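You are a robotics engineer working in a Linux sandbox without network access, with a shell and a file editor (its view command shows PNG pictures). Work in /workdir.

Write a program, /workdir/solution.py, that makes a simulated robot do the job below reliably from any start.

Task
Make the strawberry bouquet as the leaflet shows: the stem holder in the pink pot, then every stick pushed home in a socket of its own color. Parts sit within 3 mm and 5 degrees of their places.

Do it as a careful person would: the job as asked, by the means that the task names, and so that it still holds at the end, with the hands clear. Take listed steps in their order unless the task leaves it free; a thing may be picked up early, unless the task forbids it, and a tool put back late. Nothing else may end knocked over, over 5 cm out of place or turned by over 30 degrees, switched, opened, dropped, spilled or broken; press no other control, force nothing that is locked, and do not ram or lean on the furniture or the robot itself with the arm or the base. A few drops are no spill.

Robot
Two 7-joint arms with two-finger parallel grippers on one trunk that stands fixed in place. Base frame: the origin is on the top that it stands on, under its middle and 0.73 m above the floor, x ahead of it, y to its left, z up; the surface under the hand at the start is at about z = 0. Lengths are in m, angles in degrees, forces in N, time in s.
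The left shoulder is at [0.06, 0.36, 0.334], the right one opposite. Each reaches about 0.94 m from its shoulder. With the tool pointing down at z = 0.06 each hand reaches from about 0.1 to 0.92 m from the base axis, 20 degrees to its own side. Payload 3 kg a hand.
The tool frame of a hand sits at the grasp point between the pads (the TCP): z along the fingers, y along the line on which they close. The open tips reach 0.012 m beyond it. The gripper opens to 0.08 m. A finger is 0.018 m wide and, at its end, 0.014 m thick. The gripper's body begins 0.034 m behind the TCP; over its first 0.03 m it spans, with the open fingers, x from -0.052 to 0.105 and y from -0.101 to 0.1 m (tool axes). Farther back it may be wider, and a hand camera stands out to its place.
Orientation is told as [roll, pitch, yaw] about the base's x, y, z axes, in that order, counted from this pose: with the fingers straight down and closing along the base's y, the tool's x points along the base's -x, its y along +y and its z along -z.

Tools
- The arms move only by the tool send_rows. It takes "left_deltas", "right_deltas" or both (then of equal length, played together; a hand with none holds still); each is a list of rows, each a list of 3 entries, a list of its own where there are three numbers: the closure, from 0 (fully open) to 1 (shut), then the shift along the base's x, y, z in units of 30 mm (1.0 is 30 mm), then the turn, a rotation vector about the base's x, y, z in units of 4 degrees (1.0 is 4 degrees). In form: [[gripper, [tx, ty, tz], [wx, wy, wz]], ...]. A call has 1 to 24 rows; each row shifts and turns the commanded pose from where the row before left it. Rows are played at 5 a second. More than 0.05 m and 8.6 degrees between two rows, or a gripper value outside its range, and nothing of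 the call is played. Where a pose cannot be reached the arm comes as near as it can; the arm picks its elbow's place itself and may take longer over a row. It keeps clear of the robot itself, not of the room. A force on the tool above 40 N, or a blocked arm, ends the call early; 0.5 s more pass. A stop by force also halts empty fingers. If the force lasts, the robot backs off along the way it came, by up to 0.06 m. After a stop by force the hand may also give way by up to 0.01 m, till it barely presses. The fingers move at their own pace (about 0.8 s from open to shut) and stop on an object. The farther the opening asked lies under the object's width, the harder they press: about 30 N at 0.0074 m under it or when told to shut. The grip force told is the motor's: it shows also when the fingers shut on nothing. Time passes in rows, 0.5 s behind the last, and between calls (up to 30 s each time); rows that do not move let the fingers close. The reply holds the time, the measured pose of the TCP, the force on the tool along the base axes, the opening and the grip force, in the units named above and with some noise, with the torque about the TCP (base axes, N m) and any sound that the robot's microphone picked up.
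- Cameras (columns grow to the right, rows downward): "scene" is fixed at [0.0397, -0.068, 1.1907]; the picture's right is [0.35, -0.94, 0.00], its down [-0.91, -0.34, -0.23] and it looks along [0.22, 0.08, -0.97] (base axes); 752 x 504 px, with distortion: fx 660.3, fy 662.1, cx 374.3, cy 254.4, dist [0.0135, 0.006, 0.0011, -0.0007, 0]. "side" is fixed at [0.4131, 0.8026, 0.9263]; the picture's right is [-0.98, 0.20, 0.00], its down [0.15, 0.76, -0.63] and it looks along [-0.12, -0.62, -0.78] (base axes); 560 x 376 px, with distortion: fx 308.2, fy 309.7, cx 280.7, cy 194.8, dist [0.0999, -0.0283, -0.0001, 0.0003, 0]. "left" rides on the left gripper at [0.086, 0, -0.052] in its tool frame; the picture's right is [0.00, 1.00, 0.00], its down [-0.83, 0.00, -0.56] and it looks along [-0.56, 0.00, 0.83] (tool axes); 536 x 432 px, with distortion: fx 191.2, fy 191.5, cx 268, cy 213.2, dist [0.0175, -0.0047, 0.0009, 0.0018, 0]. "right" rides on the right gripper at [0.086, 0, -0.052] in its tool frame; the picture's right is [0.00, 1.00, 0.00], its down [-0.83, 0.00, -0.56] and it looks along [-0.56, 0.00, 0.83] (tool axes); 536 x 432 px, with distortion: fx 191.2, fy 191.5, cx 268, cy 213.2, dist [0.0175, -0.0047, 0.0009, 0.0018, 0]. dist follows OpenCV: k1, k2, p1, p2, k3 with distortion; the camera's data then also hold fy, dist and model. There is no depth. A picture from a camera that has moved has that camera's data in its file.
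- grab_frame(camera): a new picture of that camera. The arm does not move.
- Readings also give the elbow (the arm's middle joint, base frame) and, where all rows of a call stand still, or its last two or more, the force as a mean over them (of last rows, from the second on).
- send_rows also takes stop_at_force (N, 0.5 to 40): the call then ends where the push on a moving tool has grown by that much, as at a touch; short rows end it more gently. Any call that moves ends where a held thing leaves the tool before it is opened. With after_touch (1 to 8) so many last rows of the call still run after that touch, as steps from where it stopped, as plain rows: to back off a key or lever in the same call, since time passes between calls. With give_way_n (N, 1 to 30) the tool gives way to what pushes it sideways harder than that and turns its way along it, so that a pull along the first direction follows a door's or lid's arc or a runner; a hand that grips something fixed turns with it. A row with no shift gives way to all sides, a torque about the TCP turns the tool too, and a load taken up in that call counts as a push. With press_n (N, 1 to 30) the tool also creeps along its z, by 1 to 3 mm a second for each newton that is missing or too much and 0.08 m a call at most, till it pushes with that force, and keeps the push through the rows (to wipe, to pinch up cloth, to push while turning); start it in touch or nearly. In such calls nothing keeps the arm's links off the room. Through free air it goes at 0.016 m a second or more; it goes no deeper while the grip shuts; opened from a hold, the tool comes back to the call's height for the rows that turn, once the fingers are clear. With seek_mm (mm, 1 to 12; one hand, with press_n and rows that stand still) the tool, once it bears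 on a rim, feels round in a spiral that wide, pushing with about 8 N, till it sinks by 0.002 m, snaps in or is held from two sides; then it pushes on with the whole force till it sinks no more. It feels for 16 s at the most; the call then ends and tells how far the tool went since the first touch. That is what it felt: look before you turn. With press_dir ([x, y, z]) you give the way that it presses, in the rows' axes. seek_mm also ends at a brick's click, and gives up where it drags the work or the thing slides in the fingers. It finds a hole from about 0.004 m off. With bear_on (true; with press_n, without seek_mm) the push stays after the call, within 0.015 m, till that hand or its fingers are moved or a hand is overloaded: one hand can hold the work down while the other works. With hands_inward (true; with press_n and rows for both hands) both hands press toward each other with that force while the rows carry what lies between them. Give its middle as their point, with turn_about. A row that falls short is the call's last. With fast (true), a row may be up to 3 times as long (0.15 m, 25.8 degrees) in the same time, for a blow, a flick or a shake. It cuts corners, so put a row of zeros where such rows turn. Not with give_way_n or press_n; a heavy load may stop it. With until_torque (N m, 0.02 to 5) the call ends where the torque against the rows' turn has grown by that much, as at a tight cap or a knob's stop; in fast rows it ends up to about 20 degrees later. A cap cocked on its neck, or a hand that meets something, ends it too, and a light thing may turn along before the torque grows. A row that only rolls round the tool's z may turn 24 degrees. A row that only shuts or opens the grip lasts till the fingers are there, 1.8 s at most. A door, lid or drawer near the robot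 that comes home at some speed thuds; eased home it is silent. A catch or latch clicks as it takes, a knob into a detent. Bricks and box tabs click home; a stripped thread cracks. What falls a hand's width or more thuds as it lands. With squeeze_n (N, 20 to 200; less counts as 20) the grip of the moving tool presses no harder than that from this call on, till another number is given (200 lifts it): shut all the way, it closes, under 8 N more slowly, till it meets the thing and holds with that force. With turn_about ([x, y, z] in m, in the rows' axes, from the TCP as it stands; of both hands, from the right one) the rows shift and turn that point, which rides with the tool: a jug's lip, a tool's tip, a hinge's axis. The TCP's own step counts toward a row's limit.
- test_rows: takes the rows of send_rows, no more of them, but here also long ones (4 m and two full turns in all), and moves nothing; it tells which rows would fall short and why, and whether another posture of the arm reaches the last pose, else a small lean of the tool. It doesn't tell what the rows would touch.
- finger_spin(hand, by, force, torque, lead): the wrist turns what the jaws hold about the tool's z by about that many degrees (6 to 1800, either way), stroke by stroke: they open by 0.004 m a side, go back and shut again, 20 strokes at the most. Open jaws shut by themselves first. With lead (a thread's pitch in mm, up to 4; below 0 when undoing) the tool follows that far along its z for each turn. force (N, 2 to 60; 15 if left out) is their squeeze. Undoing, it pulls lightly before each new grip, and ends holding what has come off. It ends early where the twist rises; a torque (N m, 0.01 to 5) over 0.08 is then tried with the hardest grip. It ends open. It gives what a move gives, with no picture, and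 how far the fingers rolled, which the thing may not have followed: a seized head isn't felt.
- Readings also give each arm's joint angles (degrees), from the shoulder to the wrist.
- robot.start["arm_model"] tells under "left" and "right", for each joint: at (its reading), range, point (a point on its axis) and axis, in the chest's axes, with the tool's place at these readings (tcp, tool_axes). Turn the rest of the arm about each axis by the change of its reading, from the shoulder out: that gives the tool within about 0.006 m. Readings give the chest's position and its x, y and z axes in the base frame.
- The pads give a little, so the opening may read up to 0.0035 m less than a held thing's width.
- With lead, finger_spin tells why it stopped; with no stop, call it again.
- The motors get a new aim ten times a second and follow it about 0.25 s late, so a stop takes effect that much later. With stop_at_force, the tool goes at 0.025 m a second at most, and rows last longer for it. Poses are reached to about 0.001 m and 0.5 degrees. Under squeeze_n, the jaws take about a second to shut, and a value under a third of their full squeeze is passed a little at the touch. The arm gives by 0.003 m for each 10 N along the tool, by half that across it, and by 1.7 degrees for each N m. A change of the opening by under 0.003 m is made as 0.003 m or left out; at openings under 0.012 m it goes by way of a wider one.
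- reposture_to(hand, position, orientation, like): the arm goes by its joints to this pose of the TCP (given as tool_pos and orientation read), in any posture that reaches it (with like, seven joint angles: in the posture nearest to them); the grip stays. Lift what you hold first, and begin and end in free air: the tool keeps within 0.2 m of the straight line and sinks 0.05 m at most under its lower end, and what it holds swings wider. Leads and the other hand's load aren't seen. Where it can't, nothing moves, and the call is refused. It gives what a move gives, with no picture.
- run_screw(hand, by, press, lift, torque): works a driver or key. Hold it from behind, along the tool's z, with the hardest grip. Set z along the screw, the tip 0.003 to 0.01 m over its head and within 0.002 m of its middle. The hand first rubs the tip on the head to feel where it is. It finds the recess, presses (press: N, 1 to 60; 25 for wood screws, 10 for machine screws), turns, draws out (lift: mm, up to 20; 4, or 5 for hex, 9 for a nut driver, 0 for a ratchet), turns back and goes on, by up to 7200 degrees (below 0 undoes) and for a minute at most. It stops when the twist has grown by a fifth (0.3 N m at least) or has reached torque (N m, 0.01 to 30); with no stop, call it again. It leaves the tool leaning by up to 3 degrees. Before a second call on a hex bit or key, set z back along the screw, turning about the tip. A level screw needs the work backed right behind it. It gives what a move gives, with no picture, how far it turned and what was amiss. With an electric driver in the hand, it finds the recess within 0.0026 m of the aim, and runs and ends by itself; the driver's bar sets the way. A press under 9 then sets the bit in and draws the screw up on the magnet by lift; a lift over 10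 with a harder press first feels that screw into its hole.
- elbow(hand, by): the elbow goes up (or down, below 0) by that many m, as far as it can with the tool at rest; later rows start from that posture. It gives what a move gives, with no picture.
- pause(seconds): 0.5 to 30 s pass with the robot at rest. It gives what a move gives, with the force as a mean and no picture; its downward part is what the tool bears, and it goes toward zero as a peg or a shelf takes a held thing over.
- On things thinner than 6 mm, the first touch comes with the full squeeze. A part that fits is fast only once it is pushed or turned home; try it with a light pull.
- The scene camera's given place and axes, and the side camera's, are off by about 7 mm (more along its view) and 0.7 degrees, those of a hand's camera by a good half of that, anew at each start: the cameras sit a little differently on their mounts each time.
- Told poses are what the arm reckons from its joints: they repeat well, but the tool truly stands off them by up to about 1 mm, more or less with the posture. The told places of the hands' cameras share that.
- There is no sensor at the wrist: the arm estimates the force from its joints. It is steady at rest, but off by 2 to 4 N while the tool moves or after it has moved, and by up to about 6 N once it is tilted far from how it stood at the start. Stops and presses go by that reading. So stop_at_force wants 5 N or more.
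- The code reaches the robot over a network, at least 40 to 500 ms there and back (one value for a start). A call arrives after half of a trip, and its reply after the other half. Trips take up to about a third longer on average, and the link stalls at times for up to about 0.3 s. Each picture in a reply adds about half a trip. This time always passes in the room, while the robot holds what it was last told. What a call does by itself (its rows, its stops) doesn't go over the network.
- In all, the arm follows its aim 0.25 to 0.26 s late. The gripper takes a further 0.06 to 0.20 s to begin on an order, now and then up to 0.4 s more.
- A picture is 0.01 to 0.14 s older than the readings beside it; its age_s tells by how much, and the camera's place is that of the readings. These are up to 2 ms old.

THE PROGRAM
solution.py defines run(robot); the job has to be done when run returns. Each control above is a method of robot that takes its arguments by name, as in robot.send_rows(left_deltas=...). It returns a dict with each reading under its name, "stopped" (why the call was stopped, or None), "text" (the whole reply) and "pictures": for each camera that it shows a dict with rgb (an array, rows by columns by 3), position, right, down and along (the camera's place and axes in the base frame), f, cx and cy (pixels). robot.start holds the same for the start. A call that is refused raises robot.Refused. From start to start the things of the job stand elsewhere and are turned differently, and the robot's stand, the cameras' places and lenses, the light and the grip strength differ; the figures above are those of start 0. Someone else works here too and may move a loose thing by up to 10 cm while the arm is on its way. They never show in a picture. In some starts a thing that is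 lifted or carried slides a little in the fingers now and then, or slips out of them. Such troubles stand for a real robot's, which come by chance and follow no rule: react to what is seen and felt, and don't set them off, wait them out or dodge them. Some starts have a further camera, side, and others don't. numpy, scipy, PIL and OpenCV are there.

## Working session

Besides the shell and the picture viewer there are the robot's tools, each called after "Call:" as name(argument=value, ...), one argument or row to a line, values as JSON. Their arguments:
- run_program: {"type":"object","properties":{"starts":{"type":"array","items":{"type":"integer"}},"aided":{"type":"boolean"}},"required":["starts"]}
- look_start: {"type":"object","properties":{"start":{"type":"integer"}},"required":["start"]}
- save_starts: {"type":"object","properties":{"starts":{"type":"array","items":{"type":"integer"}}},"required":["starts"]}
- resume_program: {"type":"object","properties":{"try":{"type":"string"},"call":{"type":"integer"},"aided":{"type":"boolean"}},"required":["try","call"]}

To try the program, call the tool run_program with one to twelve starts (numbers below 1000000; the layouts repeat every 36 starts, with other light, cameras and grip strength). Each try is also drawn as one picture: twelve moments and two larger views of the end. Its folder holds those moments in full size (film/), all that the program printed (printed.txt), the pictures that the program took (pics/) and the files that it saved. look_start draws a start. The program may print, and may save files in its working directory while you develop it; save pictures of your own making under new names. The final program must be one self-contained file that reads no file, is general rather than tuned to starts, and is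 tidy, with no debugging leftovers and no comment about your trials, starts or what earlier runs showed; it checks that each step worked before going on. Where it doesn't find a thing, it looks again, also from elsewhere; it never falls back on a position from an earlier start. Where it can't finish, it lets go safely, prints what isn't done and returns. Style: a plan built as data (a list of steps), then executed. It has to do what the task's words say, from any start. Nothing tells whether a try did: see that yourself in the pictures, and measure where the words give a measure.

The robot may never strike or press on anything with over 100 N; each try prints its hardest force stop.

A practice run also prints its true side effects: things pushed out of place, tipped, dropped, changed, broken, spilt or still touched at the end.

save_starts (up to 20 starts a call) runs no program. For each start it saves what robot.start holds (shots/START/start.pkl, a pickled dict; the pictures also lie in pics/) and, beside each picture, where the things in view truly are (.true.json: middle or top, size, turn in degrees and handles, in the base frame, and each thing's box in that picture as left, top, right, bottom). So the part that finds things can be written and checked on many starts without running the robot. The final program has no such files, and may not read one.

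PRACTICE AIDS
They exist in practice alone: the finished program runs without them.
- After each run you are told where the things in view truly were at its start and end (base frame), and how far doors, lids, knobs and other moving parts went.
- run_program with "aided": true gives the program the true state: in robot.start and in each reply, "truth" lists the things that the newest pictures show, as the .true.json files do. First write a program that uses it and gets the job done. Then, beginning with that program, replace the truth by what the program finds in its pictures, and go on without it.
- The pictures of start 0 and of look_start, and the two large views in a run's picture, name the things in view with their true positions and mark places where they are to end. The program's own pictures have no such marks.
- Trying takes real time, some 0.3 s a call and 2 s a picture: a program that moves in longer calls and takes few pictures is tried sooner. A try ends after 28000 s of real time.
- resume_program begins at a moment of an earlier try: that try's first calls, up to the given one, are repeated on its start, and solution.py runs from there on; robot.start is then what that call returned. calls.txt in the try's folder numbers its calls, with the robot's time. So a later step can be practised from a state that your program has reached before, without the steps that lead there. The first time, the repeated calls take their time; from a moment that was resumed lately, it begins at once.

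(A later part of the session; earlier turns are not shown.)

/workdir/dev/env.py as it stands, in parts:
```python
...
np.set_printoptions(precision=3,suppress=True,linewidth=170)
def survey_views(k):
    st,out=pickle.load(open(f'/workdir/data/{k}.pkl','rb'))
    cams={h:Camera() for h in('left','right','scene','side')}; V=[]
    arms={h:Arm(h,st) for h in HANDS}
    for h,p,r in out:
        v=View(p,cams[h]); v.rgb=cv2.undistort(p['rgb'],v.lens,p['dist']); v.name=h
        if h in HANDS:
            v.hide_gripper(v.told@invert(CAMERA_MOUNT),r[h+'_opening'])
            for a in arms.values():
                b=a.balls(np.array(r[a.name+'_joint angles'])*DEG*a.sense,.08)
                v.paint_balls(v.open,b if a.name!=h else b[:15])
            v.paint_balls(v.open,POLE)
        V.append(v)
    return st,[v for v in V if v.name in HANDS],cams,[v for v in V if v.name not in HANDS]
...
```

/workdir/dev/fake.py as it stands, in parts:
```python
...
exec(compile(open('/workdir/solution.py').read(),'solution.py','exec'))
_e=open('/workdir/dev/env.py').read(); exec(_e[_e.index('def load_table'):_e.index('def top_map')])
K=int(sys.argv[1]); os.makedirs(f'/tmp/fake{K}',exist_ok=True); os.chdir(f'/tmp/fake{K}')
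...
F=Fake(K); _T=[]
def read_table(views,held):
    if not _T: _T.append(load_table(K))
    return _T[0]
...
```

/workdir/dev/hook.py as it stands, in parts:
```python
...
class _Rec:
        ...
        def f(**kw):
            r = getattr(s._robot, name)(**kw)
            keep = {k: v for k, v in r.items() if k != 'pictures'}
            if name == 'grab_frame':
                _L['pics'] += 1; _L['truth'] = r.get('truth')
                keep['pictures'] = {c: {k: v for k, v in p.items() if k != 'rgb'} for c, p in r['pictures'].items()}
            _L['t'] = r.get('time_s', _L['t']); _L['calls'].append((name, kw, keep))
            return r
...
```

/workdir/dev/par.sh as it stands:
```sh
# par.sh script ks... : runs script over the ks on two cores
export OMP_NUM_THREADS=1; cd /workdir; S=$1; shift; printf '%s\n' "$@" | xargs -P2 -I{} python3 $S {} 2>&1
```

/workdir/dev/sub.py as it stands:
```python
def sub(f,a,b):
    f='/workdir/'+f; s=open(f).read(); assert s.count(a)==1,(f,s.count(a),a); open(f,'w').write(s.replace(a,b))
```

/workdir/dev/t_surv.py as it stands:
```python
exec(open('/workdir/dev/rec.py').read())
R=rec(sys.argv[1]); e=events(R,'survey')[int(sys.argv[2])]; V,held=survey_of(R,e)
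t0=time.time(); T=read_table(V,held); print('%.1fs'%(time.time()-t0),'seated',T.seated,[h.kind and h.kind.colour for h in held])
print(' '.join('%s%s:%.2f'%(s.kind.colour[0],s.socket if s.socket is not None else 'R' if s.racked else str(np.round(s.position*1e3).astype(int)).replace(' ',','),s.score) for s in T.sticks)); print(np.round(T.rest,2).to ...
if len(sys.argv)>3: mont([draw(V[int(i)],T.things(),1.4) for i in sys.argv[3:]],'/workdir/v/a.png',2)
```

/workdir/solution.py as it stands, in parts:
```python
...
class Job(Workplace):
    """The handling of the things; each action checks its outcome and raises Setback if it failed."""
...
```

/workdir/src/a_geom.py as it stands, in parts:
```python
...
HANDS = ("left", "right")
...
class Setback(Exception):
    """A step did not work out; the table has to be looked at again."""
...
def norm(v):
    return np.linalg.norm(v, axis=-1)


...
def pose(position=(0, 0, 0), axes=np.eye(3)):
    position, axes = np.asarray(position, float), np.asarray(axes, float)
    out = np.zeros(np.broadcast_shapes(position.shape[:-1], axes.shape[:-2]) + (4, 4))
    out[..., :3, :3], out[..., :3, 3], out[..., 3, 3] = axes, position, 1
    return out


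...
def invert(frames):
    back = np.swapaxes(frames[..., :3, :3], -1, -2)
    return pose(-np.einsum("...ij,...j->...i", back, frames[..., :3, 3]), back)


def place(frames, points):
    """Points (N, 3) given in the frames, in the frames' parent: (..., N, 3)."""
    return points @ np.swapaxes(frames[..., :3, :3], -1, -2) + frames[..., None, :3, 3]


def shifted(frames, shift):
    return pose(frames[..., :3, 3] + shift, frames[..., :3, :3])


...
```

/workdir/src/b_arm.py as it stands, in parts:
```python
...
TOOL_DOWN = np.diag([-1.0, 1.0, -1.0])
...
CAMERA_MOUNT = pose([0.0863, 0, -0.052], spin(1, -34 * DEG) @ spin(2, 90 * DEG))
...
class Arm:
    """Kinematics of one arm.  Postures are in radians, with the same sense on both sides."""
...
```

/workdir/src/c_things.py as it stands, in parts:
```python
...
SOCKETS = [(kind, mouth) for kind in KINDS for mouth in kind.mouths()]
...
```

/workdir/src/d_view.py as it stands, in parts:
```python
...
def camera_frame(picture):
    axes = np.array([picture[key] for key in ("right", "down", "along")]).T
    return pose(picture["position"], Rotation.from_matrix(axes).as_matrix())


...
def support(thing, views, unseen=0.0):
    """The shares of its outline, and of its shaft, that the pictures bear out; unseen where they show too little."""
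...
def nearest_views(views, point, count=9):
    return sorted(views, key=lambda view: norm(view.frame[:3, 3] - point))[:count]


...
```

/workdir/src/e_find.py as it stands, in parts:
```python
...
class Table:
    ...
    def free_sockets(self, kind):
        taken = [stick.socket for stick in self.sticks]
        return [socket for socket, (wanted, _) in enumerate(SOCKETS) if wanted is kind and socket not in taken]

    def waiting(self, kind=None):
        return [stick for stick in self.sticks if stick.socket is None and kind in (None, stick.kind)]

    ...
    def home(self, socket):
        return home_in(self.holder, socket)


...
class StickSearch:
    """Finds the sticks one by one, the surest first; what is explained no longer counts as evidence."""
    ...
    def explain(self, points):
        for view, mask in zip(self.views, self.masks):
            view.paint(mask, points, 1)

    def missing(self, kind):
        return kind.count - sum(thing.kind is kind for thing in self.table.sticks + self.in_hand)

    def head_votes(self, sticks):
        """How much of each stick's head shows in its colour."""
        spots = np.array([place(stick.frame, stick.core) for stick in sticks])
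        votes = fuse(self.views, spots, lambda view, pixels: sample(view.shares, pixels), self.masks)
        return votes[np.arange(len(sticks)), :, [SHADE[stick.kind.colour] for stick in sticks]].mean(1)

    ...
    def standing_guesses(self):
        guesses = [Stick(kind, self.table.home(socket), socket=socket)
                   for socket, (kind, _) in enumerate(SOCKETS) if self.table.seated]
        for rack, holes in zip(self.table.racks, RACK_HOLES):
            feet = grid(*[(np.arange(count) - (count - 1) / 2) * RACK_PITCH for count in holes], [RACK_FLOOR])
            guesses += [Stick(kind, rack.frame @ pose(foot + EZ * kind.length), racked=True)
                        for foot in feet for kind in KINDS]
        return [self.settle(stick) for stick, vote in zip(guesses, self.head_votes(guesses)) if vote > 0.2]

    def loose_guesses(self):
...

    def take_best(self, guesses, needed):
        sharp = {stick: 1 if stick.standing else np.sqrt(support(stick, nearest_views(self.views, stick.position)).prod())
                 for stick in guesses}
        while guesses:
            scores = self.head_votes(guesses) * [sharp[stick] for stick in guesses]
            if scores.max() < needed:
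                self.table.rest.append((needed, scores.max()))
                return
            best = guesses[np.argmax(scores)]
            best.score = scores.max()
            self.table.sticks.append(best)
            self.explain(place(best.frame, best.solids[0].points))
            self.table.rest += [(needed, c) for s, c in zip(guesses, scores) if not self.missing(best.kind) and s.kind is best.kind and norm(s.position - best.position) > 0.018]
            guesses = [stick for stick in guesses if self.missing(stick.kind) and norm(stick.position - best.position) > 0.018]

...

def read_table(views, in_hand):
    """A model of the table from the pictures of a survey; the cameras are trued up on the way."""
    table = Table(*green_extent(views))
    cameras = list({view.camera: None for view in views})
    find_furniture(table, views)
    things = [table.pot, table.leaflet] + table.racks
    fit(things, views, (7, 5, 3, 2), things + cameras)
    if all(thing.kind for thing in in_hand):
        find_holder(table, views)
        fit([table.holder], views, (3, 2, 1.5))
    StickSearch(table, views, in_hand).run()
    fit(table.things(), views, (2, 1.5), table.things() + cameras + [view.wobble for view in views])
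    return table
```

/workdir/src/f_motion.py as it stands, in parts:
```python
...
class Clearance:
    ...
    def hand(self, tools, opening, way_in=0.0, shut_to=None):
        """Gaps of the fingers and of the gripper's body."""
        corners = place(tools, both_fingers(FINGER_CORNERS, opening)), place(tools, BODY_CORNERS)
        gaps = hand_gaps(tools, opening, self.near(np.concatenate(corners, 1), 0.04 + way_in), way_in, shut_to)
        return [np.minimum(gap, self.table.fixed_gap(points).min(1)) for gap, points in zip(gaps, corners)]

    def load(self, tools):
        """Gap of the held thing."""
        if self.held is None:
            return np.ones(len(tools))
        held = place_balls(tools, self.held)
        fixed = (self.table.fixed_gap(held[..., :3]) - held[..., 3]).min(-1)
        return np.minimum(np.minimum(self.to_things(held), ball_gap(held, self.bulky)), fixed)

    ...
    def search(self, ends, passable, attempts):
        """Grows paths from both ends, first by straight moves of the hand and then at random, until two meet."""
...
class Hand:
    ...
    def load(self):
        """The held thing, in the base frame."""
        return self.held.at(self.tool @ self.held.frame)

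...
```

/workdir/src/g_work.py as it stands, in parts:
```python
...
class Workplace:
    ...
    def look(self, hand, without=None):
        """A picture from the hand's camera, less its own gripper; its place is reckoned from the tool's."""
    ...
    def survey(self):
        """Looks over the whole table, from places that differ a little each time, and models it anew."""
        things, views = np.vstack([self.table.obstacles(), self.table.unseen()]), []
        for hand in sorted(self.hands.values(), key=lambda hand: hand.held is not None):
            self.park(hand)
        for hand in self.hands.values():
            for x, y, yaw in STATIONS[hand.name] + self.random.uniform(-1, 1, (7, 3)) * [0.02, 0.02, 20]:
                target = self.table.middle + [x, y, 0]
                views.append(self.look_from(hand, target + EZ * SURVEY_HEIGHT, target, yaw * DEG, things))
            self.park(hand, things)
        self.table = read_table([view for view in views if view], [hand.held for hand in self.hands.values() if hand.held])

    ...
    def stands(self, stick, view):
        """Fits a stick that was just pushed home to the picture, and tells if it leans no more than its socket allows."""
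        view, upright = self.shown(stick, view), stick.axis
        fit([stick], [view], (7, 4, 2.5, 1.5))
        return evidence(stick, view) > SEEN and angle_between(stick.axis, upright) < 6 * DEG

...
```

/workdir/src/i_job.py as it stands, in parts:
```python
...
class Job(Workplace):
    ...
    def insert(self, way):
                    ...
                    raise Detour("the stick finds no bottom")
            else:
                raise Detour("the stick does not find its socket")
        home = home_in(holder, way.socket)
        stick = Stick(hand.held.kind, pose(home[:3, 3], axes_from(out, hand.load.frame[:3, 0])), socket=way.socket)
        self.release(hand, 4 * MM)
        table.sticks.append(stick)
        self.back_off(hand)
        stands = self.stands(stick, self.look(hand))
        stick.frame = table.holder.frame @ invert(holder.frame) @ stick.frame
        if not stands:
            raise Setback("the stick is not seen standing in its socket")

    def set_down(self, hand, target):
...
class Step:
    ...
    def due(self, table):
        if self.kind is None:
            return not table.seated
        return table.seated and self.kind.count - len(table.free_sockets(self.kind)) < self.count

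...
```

View /workdir/v/a.png

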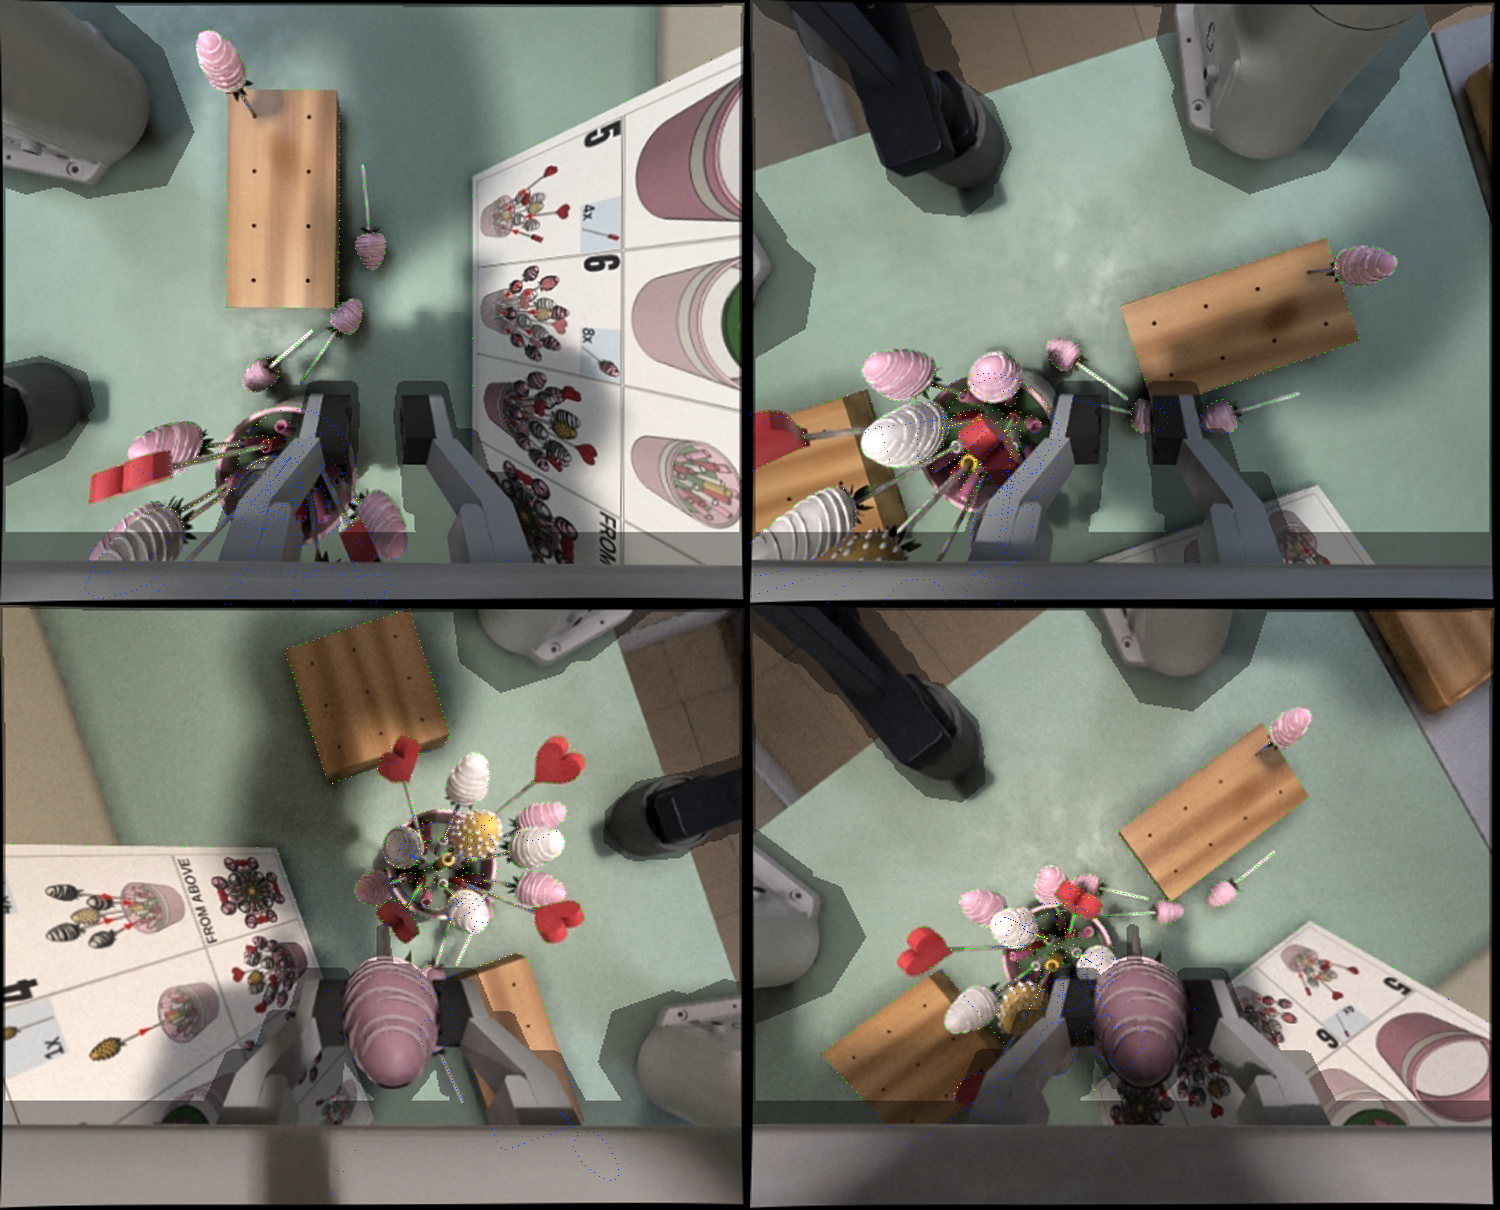

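```bash
cd /workdir; python3 - <<'E'
exec(open('dev/sub.py').read())
s=open('src/e_find.py').read()
a=s.index('    def take_best'); b=s.index('def read_table')
s=s[:a]+'''    def take_best(self, guesses, needed, wanted=lambda stick: True):
        """Takes over the guesses that the pictures bear out well enough."""
        sharp = {stick: 1 if stick.standing else np.sqrt(support(stick, nearest_views(self.views, stick.position)).prod())
                 for stick in guesses}
        while guesses := [stick for stick in guesses if self.missing(stick.kind) and wanted(stick)
                          and all(norm(stick.position - found.position) > 0.018 for found in self.table.sticks)]:
            scores = self.head_votes(guesses) * [sharp[stick] for stick in guesses]
            if scores.max() < needed:
                return
            best = guesses[np.argmax(scores)]
            self.table.sticks.append(best)
            self.explain(place(best.frame, best.solids[0].points))

    def run(self, earlier):
        """It takes less to believe in as many planted sticks as the earlier table had."""
        standing = self.standing_guesses()
        self.take_best(standing, 0.45)
        self.take_best(standing, 0.15, lambda stick: not stick.racked and self.table.planted(stick.kind) < earlier.planted(stick.kind))
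        self.take_best(list(self.loose_guesses()), 0.12)


'''+s[b:]
s=s.replace('def read_table(views, in_hand):','def read_table(views, in_hand, earlier):').replace('StickSearch(table, views, in_hand).run()','StickSearch(table, views, in_hand).run(earlier)').replace('if vote > 0.2]','if vote > 0.12]')
s=s.replace('''    def waiting(self''','''    def planted(self, kind):
        return kind.count - len(self.free_sockets(kind))

    def waiting(self''')
open('src/e_find.py','w').write(s)
sub('src/g_work.py','''        self.table = read_table([view for view in views if view], [hand.held for hand in self.hands.values() if hand.held])''',
'''        in_hand = [hand.held for hand in self.hands.values() if hand.held]
        self.table = read_table(list(filter(None, views)), in_hand, self.table)''')
sub('src/i_job.py','self.kind.count - len(table.free_sockets(self.kind)) < self.count','table.planted(self.kind) < self.count')
sub('src/i_job.py','''        stands = self.stands(stick, self.look(hand))
        stick.frame = table.holder.frame @ invert(holder.frame) @ stick.frame
        if not stands:
            raise Setback("the stick is not seen standing in its socket")
''','''        if not self.stands(stick, self.look(hand)):
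            stick.socket = None
            raise Setback("the stick is not seen standing in its socket")
        stick.frame = table.holder.frame @ invert(holder.frame) @ stick.frame
''')
sub('dev/fake.py','def read_table(views,held):','def read_table(views,held,earlier):')
sub('dev/env.py','def survey_views(k):','''_tb=StickSearch.take_best
def _take_best(s,guesses,needed,*a):
    hv=s.head_votes; n=len(s.table.sticks); last={}
    def rec_(g): v=hv(g); last.update(zip(g,v)); return v
    s.head_votes=rec_; _tb(s,guesses,needed,*a); del s.head_votes
    for x in s.table.sticks[n:]: x.score=last[x]*(1 if x.standing else np.sqrt(support(x,nearest_views(s.views,x.position)).prod()))
    s.table.rest=getattr(s.table,'rest',[])+[(needed,max([v for x,v in last.items() if x not in s.table.sticks and x.standing and all(norm(x.position-f.position)>.018 for f in s.table.sticks)],default=0))]
StickSearch.take_best=_take_best
def survey_views(k):''')
sub('dev/env.py',"v.name=h\n","v.name=h\n        if h in HANDS: v.told=shifted(v.told,-E[h])\n")
sub('dev/env.py',"    arms={h:Arm(h,st) for h in HANDS}\n","    arms={h:Arm(h,st) for h in HANDS}\n    E={h:(camera_frame(st['pictures'][h])-pose(st[h+'_tool_pos'],Rotation.from_euler('xyz',st[h+'_orientation'],degrees=True).as_matrix()@TOOL_DOWN)@CAMERA_MOUNT)[:3,3] for h in HANDS}\n")
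sub('dev/t_surv.py','T=read_table(V,held)','T=read_table(V,held,Full())')
sub('dev/env.py','def top_map','''class Full:
    def __init__(s,n=9): s.n=n
    def planted(s,kind): return s.n
def top_map''')
E
sed -i 's/read_table(\([A-Za-z]*\),\[\])/read_table(\1,[],Full(0))/' dev/t_find.py; grep -n read_table dev/*.py | cut -c1-140; python3 dev/t_surv.py 015_start6 -1; python3 dev/t_surv.py 015_start6 -2; bash build.sh dev/hook.py; bash dev/par.sh dev/fake.py 0 3 2>&1 | tail -8
```

```text
dev/fake.py:27:def read_table(views,held,earlier):
dev/t_find.py:20:    try: T=read_table(V,[],Full(0))
dev/t_surv.py:3:t0=time.time(); T=read_table(V,held,Full()); print('%.1fs'%(time.time()-t0),'seated',T.seated,[h.kind and h.kind.colour for 
5.6s seated True ['pink']
r6:0.89 r7:0.88 r8:0.86 pR:0.83 w3:0.82 p16:0.81 w2:0.81 p12:0.82 p11:0.82 w4:0.73 w1:0.59 r5:0.58 g0:0.28 p[400,193,,16]:0.59 p[370,107,,17]:0.53 p[275,,43,,16]:0.49
[[0.45, 0.28], [0.15, 0.0], [0.12, 0.0]]
7.0s seated True []
rR:0.84 pR:0.83 pR:0.83 pR:0.82 pR:0.82 pR:0.81 w4:0.81 w2:0.81 w3:0.76 g0:0.70 w1:0.54 r[,516,-293,,,,7]:0.64 p[400,192,,16]:0.61 p[370,106,,17]:0.61 r[,214,-273,,,,7]:0.56 p[276,,43,,16]:0.54 r[,477,-118,,,,7]:0.51
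[[0.45, 0.0], [0.15, 0.0], [0.12, 0.0]]
2373 solution.py
Another way is needed: the stick finds no bottom.
Another way is needed: the stick finds no bottom.
Another way is needed: the stick finds no bottom.
Not done: 1 of the sockets for a gold strawberry are empty.
Not done: 4 of the sockets for a white strawberry are empty.
Not done: 4 of the sockets for a chocolate heart are empty.
Not done: 8 of the sockets for a pink strawberry are empty.
t 1607 cpu 189 calls 2198 pics 591
```

```bash
cd /workdir; python3 - <<'E'
exec(open('dev/sub.py').read())
sub('dev/fake.py','run(F)','''_ez=Job.ease
def ez(s,h,goal,*a,**k):
    r=_ez(s,h,goal,*a,**k)
    if h.held and h.held.kind and s.table.seated and min(norm(h.load.tip-(s.table.home(i)[:3,3]-s.table.home(i)[:3,2]*SOCKETS[i][0].length)) for i in range(17))<.012: return OVERSHOOT-.001
    return r
Job.ease=ez
run(F)''')
E
bash dev/par.sh dev/fake.py 0 3 2>&1 | tail -8
```

```text
t 397 cpu 41 calls 523 pics 126

t 388 cpu 56 calls 512 pics 124
```

Call:
run_program(
  starts=[6,3,0],
  aided=true,
)

```text
start 6: the program ran to its end; ended at 1275 s after 768 calls; force stops 0; side effects: none; picture: runs/016_start6/film.png
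truly, at the start (base frame, m): pink pot middle [0.324, -0.036, 0.038], turned -85.0 degrees; stem holder middle [0.449, 0.11, 0.028], turned -90.0 degrees; gold strawberry skewer middle [0.329, -0.29, 0.077], turned 121.0 degrees; white strawberry skewer middle [0.204, -0.163, 0.022], turned -25.0 degrees; white strawberry skewer middle [0.27, -0.291, 0.077], turned 18.0 degrees; white strawberry skewer middle [0.272, -0.351, 0.077], turned -60.0 degrees; white strawberry skewer middle [0.351, -0.177, 0.026], turned 159.0 degrees; pink strawberry skewer middle [0.272, 0.331, 0.063], turned -114.0 degrees; pink strawberry skewer middle [0.272, 0.271, 0.063], turned -98.0 degrees; pink strawberry skewer middle [0.272, 0.209, 0.063], turned 148.0 degrees; pink strawberry skewer middle [0.271, 0.149, 0.063], turned -6.0 degrees; pink strawberry skewer middle [0.332, 0.329, 0.063], turned 131.0 degrees; pink strawberry skewer middle [0.396, 0.219, 0.023], turned 9.0 degrees; pink strawberry skewer middle [0.355, 0.083, 0.019], turned 145.0 degrees; pink strawberry skewer middle [0.296, 0.061, 0.023], turned -47.0 degrees; chocolate heart pick middle [0.217, -0.209, 0.006], turned -3.0 degrees
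truly, at the end (base frame, m): pink pot middle [0.324, -0.036, 0.038], turned -85.0 degrees; stem holder middle [0.324, -0.035, 0.078], turned -156.0 degrees; gold strawberry skewer middle [0.326, -0.034, 0.15], turned 121.0 degrees; white strawberry skewer middle [0.339, 0.003, 0.124], turned 102.0 degrees; white strawberry skewer middle [0.285, -0.02, 0.124], turned -35.0 degrees; white strawberry skewer middle [0.309, -0.074, 0.124], turned -174.0 degrees; white strawberry skewer middle [0.362, -0.051, 0.124], turned 158.0 degrees; pink strawberry skewer middle [0.374, -0.084, 0.106], turned -141.0 degrees; pink strawberry skewer middle [0.372, 0.015, 0.106], turned 90.0 degrees; pink strawberry skewer middle [0.394, -0.034, 0.106], turned 84.0 degrees; pink strawberry skewer middle [0.274, 0.013, 0.106], turned 96.0 degrees; pink strawberry skewer middle [0.254, -0.036, 0.106], turned -81.0 degrees; pink strawberry skewer middle [0.325, -0.105, 0.106], turned -23.0 degrees; pink strawberry skewer middle [0.275, -0.086, 0.106], turned -22.0 degrees; pink strawberry skewer middle [0.322, 0.035, 0.106], turned -53.0 degrees; chocolate heart pick middle [0.3, 0.019, 0.129], turned -153.0 degrees
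as slid in the fingers.
Setback: the left hand did not get hold.
Setback: a thing is not where it was seen.
Setback: a thing is not where it was seen.
Another way is needed: the stick has slid in the fingers.
Another way is needed: the right hand was held up: refused: it found no way there; nothing moved.
Another way is needed: the right hand was held up: refused: it found no way there; nothing moved.
Another way is needed: the right hand was held up: refused: it found no way there; nothing moved.
Another way is needed: the right hand was held up: refused: it found no way there; nothing moved.
t 1276 cpu 103 calls 764 pics 191

start 3: the program ran to its end; ended at 1380 s after 882 calls; force stops 0; side effects: none; picture: runs/016_start3/film.png
truly, at the start (base frame, m): pink pot middle [0.286, -0.021, 0.038], turned -16.0 degrees; stem holder middle [0.443, 0.135, 0.028], turned 91.0 degrees; gold strawberry skewer middle [0.321, -0.296, 0.077], turned 133.0 degrees; white strawberry skewer middle [0.197, -0.233, 0.022], turned 5.0 degrees; white strawberry skewer middle [0.263, -0.31, 0.077], turned 31.0 degrees; white strawberry skewer middle [0.278, -0.369, 0.077], turned -48.0 degrees; white strawberry skewer middle [0.32, -0.152, 0.022], turned -32.0 degrees; pink strawberry skewer middle [0.253, 0.333, 0.063], turned -115.0 degrees; pink strawberry skewer middle [0.255, 0.275, 0.063], turned -98.0 degrees; pink strawberry skewer middle [0.255, 0.213, 0.063], turned 147.0 degrees; pink strawberry skewer middle [0.273, 0.107, 0.023], turned 70.0 degrees; pink strawberry skewer middle [0.314, 0.334, 0.063], turned 130.0 degrees; pink strawberry skewer middle [0.372, 0.272, 0.023], turned 179.0 degrees; pink strawberry skewer middle [0.312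, 0.215, 0.063], turned -84.0 degrees; pink strawberry skewer middle [0.312, 0.153, 0.063], turned -115.0 degrees; chocolate heart pick middle [0.334, -0.353, 0.084], turned 104.0 degrees
truly, at the end (base frame, m): pink pot middle [0.286, -0.021, 0.038], turned -16.0 degrees; stem holder middle [0.285, -0.021, 0.078], turned 145.0 degrees; gold strawberry skewer middle [0.283, -0.022, 0.15], turned -56.0 degrees; white strawberry skewer middle [0.326, -0.014, 0.124], turned 164.0 degrees; white strawberry skewer middle [0.292, -0.062, 0.124], turned 127.0 degrees; white strawberry skewer middle [0.245, -0.028, 0.124], turned -21.0 degrees; white strawberry skewer middle [0.278, 0.02, 0.124], turned -80.0 degrees; pink strawberry skewer middle [0.344, 0.016, 0.106], turned -45.0 degrees; pink strawberry skewer middle [0.353, -0.036, 0.106], turned -62.0 degrees; pink strawberry skewer middle [0.301, 0.047, 0.106], turned 109.0 degrees; pink strawberry skewer middle [0.273, 0.107, 0.023], turned 70.0 degrees; pink strawberry skewer middle [0.217, -0.005, 0.106], turned -80.0 degrees; pink strawberry skewer middle [0.441, 0.27, 0.02], turned 170.0 degrees; pink strawberry skewer middle [0.175, -0.373, 0.021], turned 23.0 degrees; pink strawberry skewer middle [0.248, 0.038, 0.106], turned -52.0 degrees; chocolate heart pick middle [0.32, 0.027, 0.129], turned 146.0 degrees
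 hand was held up: refused: it found no way there; nothing moved.
Setback: the holder is not where it was seen.
Setback: the right hand has lost its load.
Another way is needed: the left hand has no clear way.
Another way is needed: the stick does not find its socket.
Setback: the stick is not seen standing in its socket.
Setback: the left hand has lost its load.
Setback: the holder is not where it was seen.
Setback: the left hand was held up: refused: it found no way there; nothing moved.
Setback: the holder is not where it was seen.
Not done: 3 of the sockets for a pink strawberry are empty.
t 1380 cpu 125 calls 880 pics 236

start 0: the program ran to its end; ended at 1298 s after 695 calls; force stops 0; side effects: none; picture: runs/016_start0/film.png
truly, at the start (base frame, m): pink pot middle [0.261, -0.024, 0.038], turned 93.0 degrees; stem holder middle [0.439, 0.118, 0.028], turned -96.0 degrees; gold strawberry skewer middle [0.325, -0.161, 0.02], turned -105.0 degrees; white strawberry skewer middle [0.27, -0.23, 0.077], turned 175.0 degrees; white strawberry skewer middle [0.27, -0.291, 0.077], turned 18.0 degrees; white strawberry skewer middle [0.272, -0.351, 0.077], turned -60.0 degrees; white strawberry skewer middle [0.245, -0.159, 0.022], turned -71.0 degrees; pink strawberry skewer middle [0.27, 0.33, 0.063], turned -114.0 degrees; pink strawberry skewer middle [0.269, 0.271, 0.063], turned -103.0 degrees; pink strawberry skewer middle [0.366, 0.191, 0.056], turned -176.0 degrees; pink strawberry skewer middle [0.271, 0.149, 0.063], turned -6.0 degrees; pink strawberry skewer middle [0.348, 0.553, 0.023], turned 136.0 degrees; pink strawberry skewer middle [0.33, 0.269, 0.063], turned -129.0 degrees; pink strawberry skewer middle [0.33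, 0.209, 0.063], turned -82.0 degrees; pink strawberry skewer middle [0.33, 0.15, 0.063], turned -115.0 degrees; chocolate heart pick middle [0.331, -0.348, 0.084], turned 92.0 degrees
truly, at the end (base frame, m): pink pot middle [0.261, -0.024, 0.038], turned 93.0 degrees; stem holder middle [0.261, -0.023, 0.078], turned 7.0 degrees; gold strawberry skewer middle [0.263, -0.026, 0.15], turned -138.0 degrees; white strawberry skewer middle [0.236, -0.056, 0.124], turned -50.0 degrees; white strawberry skewer middle [0.294, -0.049, 0.124], turned -109.0 degrees; white strawberry skewer middle [0.229, 0.002, 0.124], turned -133.0 degrees; white strawberry skewer middle [0.287, 0.009, 0.124], turned 94.0 degrees; pink strawberry skewer middle [0.322, 0.011, 0.106], turned -75.0 degrees; pink strawberry skewer middle [0.28, 0.044, 0.106], turned 59.0 degrees; pink strawberry skewer middle [0.243, -0.091, 0.106], turned 5.0 degrees; pink strawberry skewer middle [0.226, 0.037, 0.106], turned -1.0 degrees; pink strawberry skewer middle [0.329, -0.042, 0.106], turned 41.0 degrees; pink strawberry skewer middle [0.296, -0.084, 0.106], turned -178.0 degrees; pink strawberry skewer middle [0.194, -0.005, 0.106], turned -17.0 degrees; pink strawberry skewer middle [0.201, -0.058, 0.106], turned -110.0 degrees; chocolate heart pick middle [0.269, -0.082, 0.129], turned 9.0 degrees
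Another way is needed: the stick does not find its socket.
Another way is needed: the stick does not find its socket.
Another way is needed: the stick does not find its socket.
Another way is needed: the stick does not find its socket.
Another way is needed: the stick has turned in the fingers.
Setback: the holder is not where it was seen.
t 1298 cpu 59 calls 695 pics 171
```

```bash
cd /workdir; cat > dev/sb.py <<'E'
# lines around setbacks: python3 dev/sb.py run [n]
import sys,re
L=open(f'/workdir/runs/{sys.argv[1]}/log.txt').read().splitlines(); n=int(sys.argv[2]) if len(sys.argv)>2 else 3; lo=int(sys.argv[3]) if len(sys.argv)>3 else 0; keep=set()
for i,l in enumerate(L):
    if l[:1].isalpha():
        keep|=set(range(max(0,i-n),i+1))
        j=max([k for k in range(i) if re.search('PICK|INSERT|TAKE|SET DOWN',L[k])],default=0); keep.add(j)
    if 'SURVEY' in l: keep.add(i)
t=0
for i in sorted(keep):
    if L[i][:1].isdigit(): t=int(L[i].split()[0])
    if t>=lo and 'stop: refused' not in L[i]: print(re.sub(r' +',' ',L[i]).replace('Another way is needed','DETOUR').replace('Setback','SETBACK')[:135])
E
python3 dev/sb.py 016_start6 3; echo; python3 dev/sb.py 016_start0 5
```

```text
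45 SURVEY pics 1-14 sticks 17 loose 8 planted 0 seated False
235 PICK left white [.392,-.181,.016] set [74,104,-128,6,3,3,6] cost 7.3 exit 1 call 136
248 see#40 white ev 0.38 [.25,.89,.42] d [-0.4,-0.2,1.1] 0deg err [-0.7,-0.3,0.8] tilt 0
251 shut 3.1 of 4.0
267 see#41 white ev 0.67 [.59,.83,.85] d [-8.5,-1.3,-0.2] 5deg err [-2.1,0.3,1.0] tilt -1
DETOUR: the stick has turned in the fingers.
449 hold#62 was 0.38 ev 0.65 [.57,.8,.81] at [-0.7,-0.6,3.1] tip [65.3,-0.6,128.8] true ? dtip [0.3,-1.7,-3.4] TIP
449 INSERT left 7 cost 0.2 call 253
457 hold#63 was 0.40 ev 0.65 [.58,.79,.86] dtip [1.2,0.2,-1.2] TIP
DETOUR: the stick has slid in the fingers.
700 hold#96 was 0.46 ev 0.63 [.66,.58,.73] at [0.0,-0.4,3.4] tip [-28.8,1.4,84.1] err [0.2,-0.7,0.6] tilt -0 dtip [-0.2,1.4,0.2] TIP
700 INSERT right 12 cost 0.1 call 391
703 hold#97 was 0.41 ev 0.64 [.73,.46,.76] dtip [-2.7,-1.1,-0.4] 
DETOUR: the stick has slid in the fingers.
779 PICK left pink [.376,.109,.014] set [71,-122,-33,-3,1,0,9] cost 5.2 exit 2 call 439
792 see#108 pink ev 0.37 [.5,.11,.85] d [-2.5,-1.4,1.2] 1deg err [44.0,15.3,3.5] tilt 9
795 see#109 pink ev 0.39 [.53,.12,.79] d [0.7,0.8,3.7] 1deg err [44.5,16.0,7.9] tilt 10
SETBACK: the left hand did not get hold.
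854 SURVEY pics 110-123 sticks 17 loose 2 planted 15 seated True
854 PICK left pink [.275,.043,.016] set [81,136,-173,-5,5,1,9] cost 7.5 exit 2 call 496
868 see#124 pink NOT SEEN ev 0.17 [.56,.5,.16] d [0.0,0.0,0.0] 0deg err [0.0,-0.3,-0.1] tilt 1
SETBACK: a thing is not where it was seen.
922 SURVEY pics 125-138 sticks 17 loose 2 planted 15 seated True
922 PICK left pink [.276,.043,.016] set [55,138,-175,-7,3,1,4] cost 7.8 exit 2 call 544
936 see#139 pink NOT SEEN ev 0.21 [.5,.5,.21] d [0.0,0.0,0.0] 0deg err [0.4,-0.1,0.3] tilt 0
SETBACK: a thing is not where it was seen.
990 SURVEY pics 140-153 sticks 17 loose 2 planted 15 seated True
1036 hold#157 was 0.25 ev 0.51 [.33,.87,.83] at [-0.7,-0.7,6.4] tip [45.2,-5.5,78.6] err [-1.1,0.4,0.8] tilt -2 dtip [1.5,-1.6,1.9] TIP
1036 INSERT right 10 cost -0.3 call 616
1048 hold#158 was 0.20 ev 0.42 [.44,.39,.84] dtip [2.0,5.6,-1.0] 
DETOUR: the stick has slid in the fingers.
1132 hold#167 was 0.55 ev 0.71 [.69,.75,.72] at [1.6,0.2,4.0] tip [4.6,0.5,89.7] err [-0.7,-1.0,-0.9] tilt 0 dtip [2.2,-0.2,1.3] TIP
1132 INSERT right 13 cost 2.8 call 671
DETOUR: the right hand was held up: refused: it found no way there; nothing moved.
1141 hold#168 was 0.47 ev 0.72 [.69,.79,.82] at [0.8,-0.5,4.2] tip [4.0,-0.2,89.9] err [-0.1,1.6,0.0] tilt 0 dtip [-0.6,-0.7,0.2] TIP
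1141 INSERT right 13 cost 5.8 call 675
DETOUR: the right hand was held up: refused: it found no way there; nothing moved.
1143 hold#169 was 0.71 ev 0.74 [.71,.78,.82] at [0.4,-0.5,4.6] tip [3.9,-0.3,90.2] err [-0.4,2.0,-0.4] tilt 1 dtip [-0.1,0.0,0.3] TIP
1143 INSERT right 13 cost 9.9 call 677
DETOUR: the right hand was held up: refused: it found no way there; nothing moved.
1196 hold#173 was 0.43 ev 0.66 [.64,.71,.82] at [0.6,-0.7,1.9] tip [-13.1,-1.1,86.5] err [-1.0,0.7,0.0] tilt 1 dtip [2.0,-0.7,1.2] TIP
1196 INSERT right 13 cost 3.1 call 704
DETOUR: the right hand was held up: refused: it found no way there; nothing moved.
1275 SURVEY pics 178-191 sticks 17 loose 0 planted 17 seated True

58 SURVEY pics 1-14 sticks 17 loose 6 planted 0 seated False
556 INSERT left 8 cost 0.0 call 276
575 touch short 12.7
577 hold#71 was 0.32 ev 0.37 [.34,.6,.44] dtip [0.3,0.7,0.2] 
577 see#71 holder ev 0.32 [] d [0.2,-0.8,0.5] 0deg err [-0.6,0.8,0.3]
577 off [1.4,0.0,4.8] ang 0.9
580 touch short 32.0
DETOUR: the stick does not find its socket.
585 INSERT left 8 cost 0.7 call 298
608 touch short 18.1
611 hold#76 was 0.15 ev 0.28 [.26,.52,.4] dtip [0.2,-1.4,0.0] 
611 see#76 holder ev 0.29 [] d [0.7,0.3,0.0] 0deg err [-0.9,-0.8,0.2]
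611 off [1.1,-0.2,4.6] ang 0.7
614 touch short 32.3
DETOUR: the stick does not find its socket.
622 INSERT left 8 cost 4.7 call 325
644 touch short 14.2
646 hold#83 was 0.20 ev 0.31 [.35,.61,.36] dtip [-0.2,1.5,0.1] 
646 see#83 holder ev 0.36 [] d [0.7,0.8,0.8] 0deg err [0.1,1.7,1.2]
646 off [0.3,-0.6,4.3] ang 1.1
650 touch short 30.9
DETOUR: the stick does not find its socket.
656 INSERT left 8 cost 5.5 call 350
680 touch short 17.1
682 hold#89 was 0.20 ev 0.22 [.23,.5,.34] dtip [0.5,-0.7,0.3] 
682 see#89 holder ev 0.34 [] d [0.6,-0.4,0.2] 0deg err [-0.7,-1.5,0.6]
682 off [0.7,-0.7,4.8] ang 1.6
685 touch short 32.0
DETOUR: the stick does not find its socket.
692 hold#91 was 0.31 ev 0.30 [.37,.84,.28] at [-0.7,0.2,8.9] tip [-48.7,0.1,142.5] true ? dtip [-2.7,0.3,-0.8] TIP
706 see#92 red ev 0.61 [.52,.78,.83] d [-9.1,0.4,-0.3] 3deg true ?
706 TAKE right red [.425,.026,.316] set [55,-110,30,0,2,0,9] cost 4.6 exit None call 383
712 shut 3.0 of 4.0
729 see#93 red ev 0.76 [.75,.77,.89] d [8.5,-0.8,2.9] 5deg true ?
DETOUR: the stick has turned in the fingers.
1143 INSERT right 14 cost 0.3 call 594
1147 hold#138 was 0.65 ev 0.68 [.68,.7,.81] dtip [-0.6,-0.2,0.2] 
1147 see#138 holder ev 0.30 [] d [-1.1,1.1,0.7] 0deg err [-1.4,0.7,0.2]
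1150 hold#139 was 0.64 ev 0.68 [.69,.67,.8] dtip [-0.5,-0.4,0.0] 
1150 see#139 holder NOT SEEN ev 0.22 [] d [0.0,0.0,0.0] 0deg err [-1.4,0.7,0.2]
SETBACK: the holder is not where it was seen.
1217 SURVEY pics 140-153 sticks 16 loose 0 planted 16 seated True
1298 SURVEY pics 158-171 sticks 17 loose 0 planted 17 seated True
```

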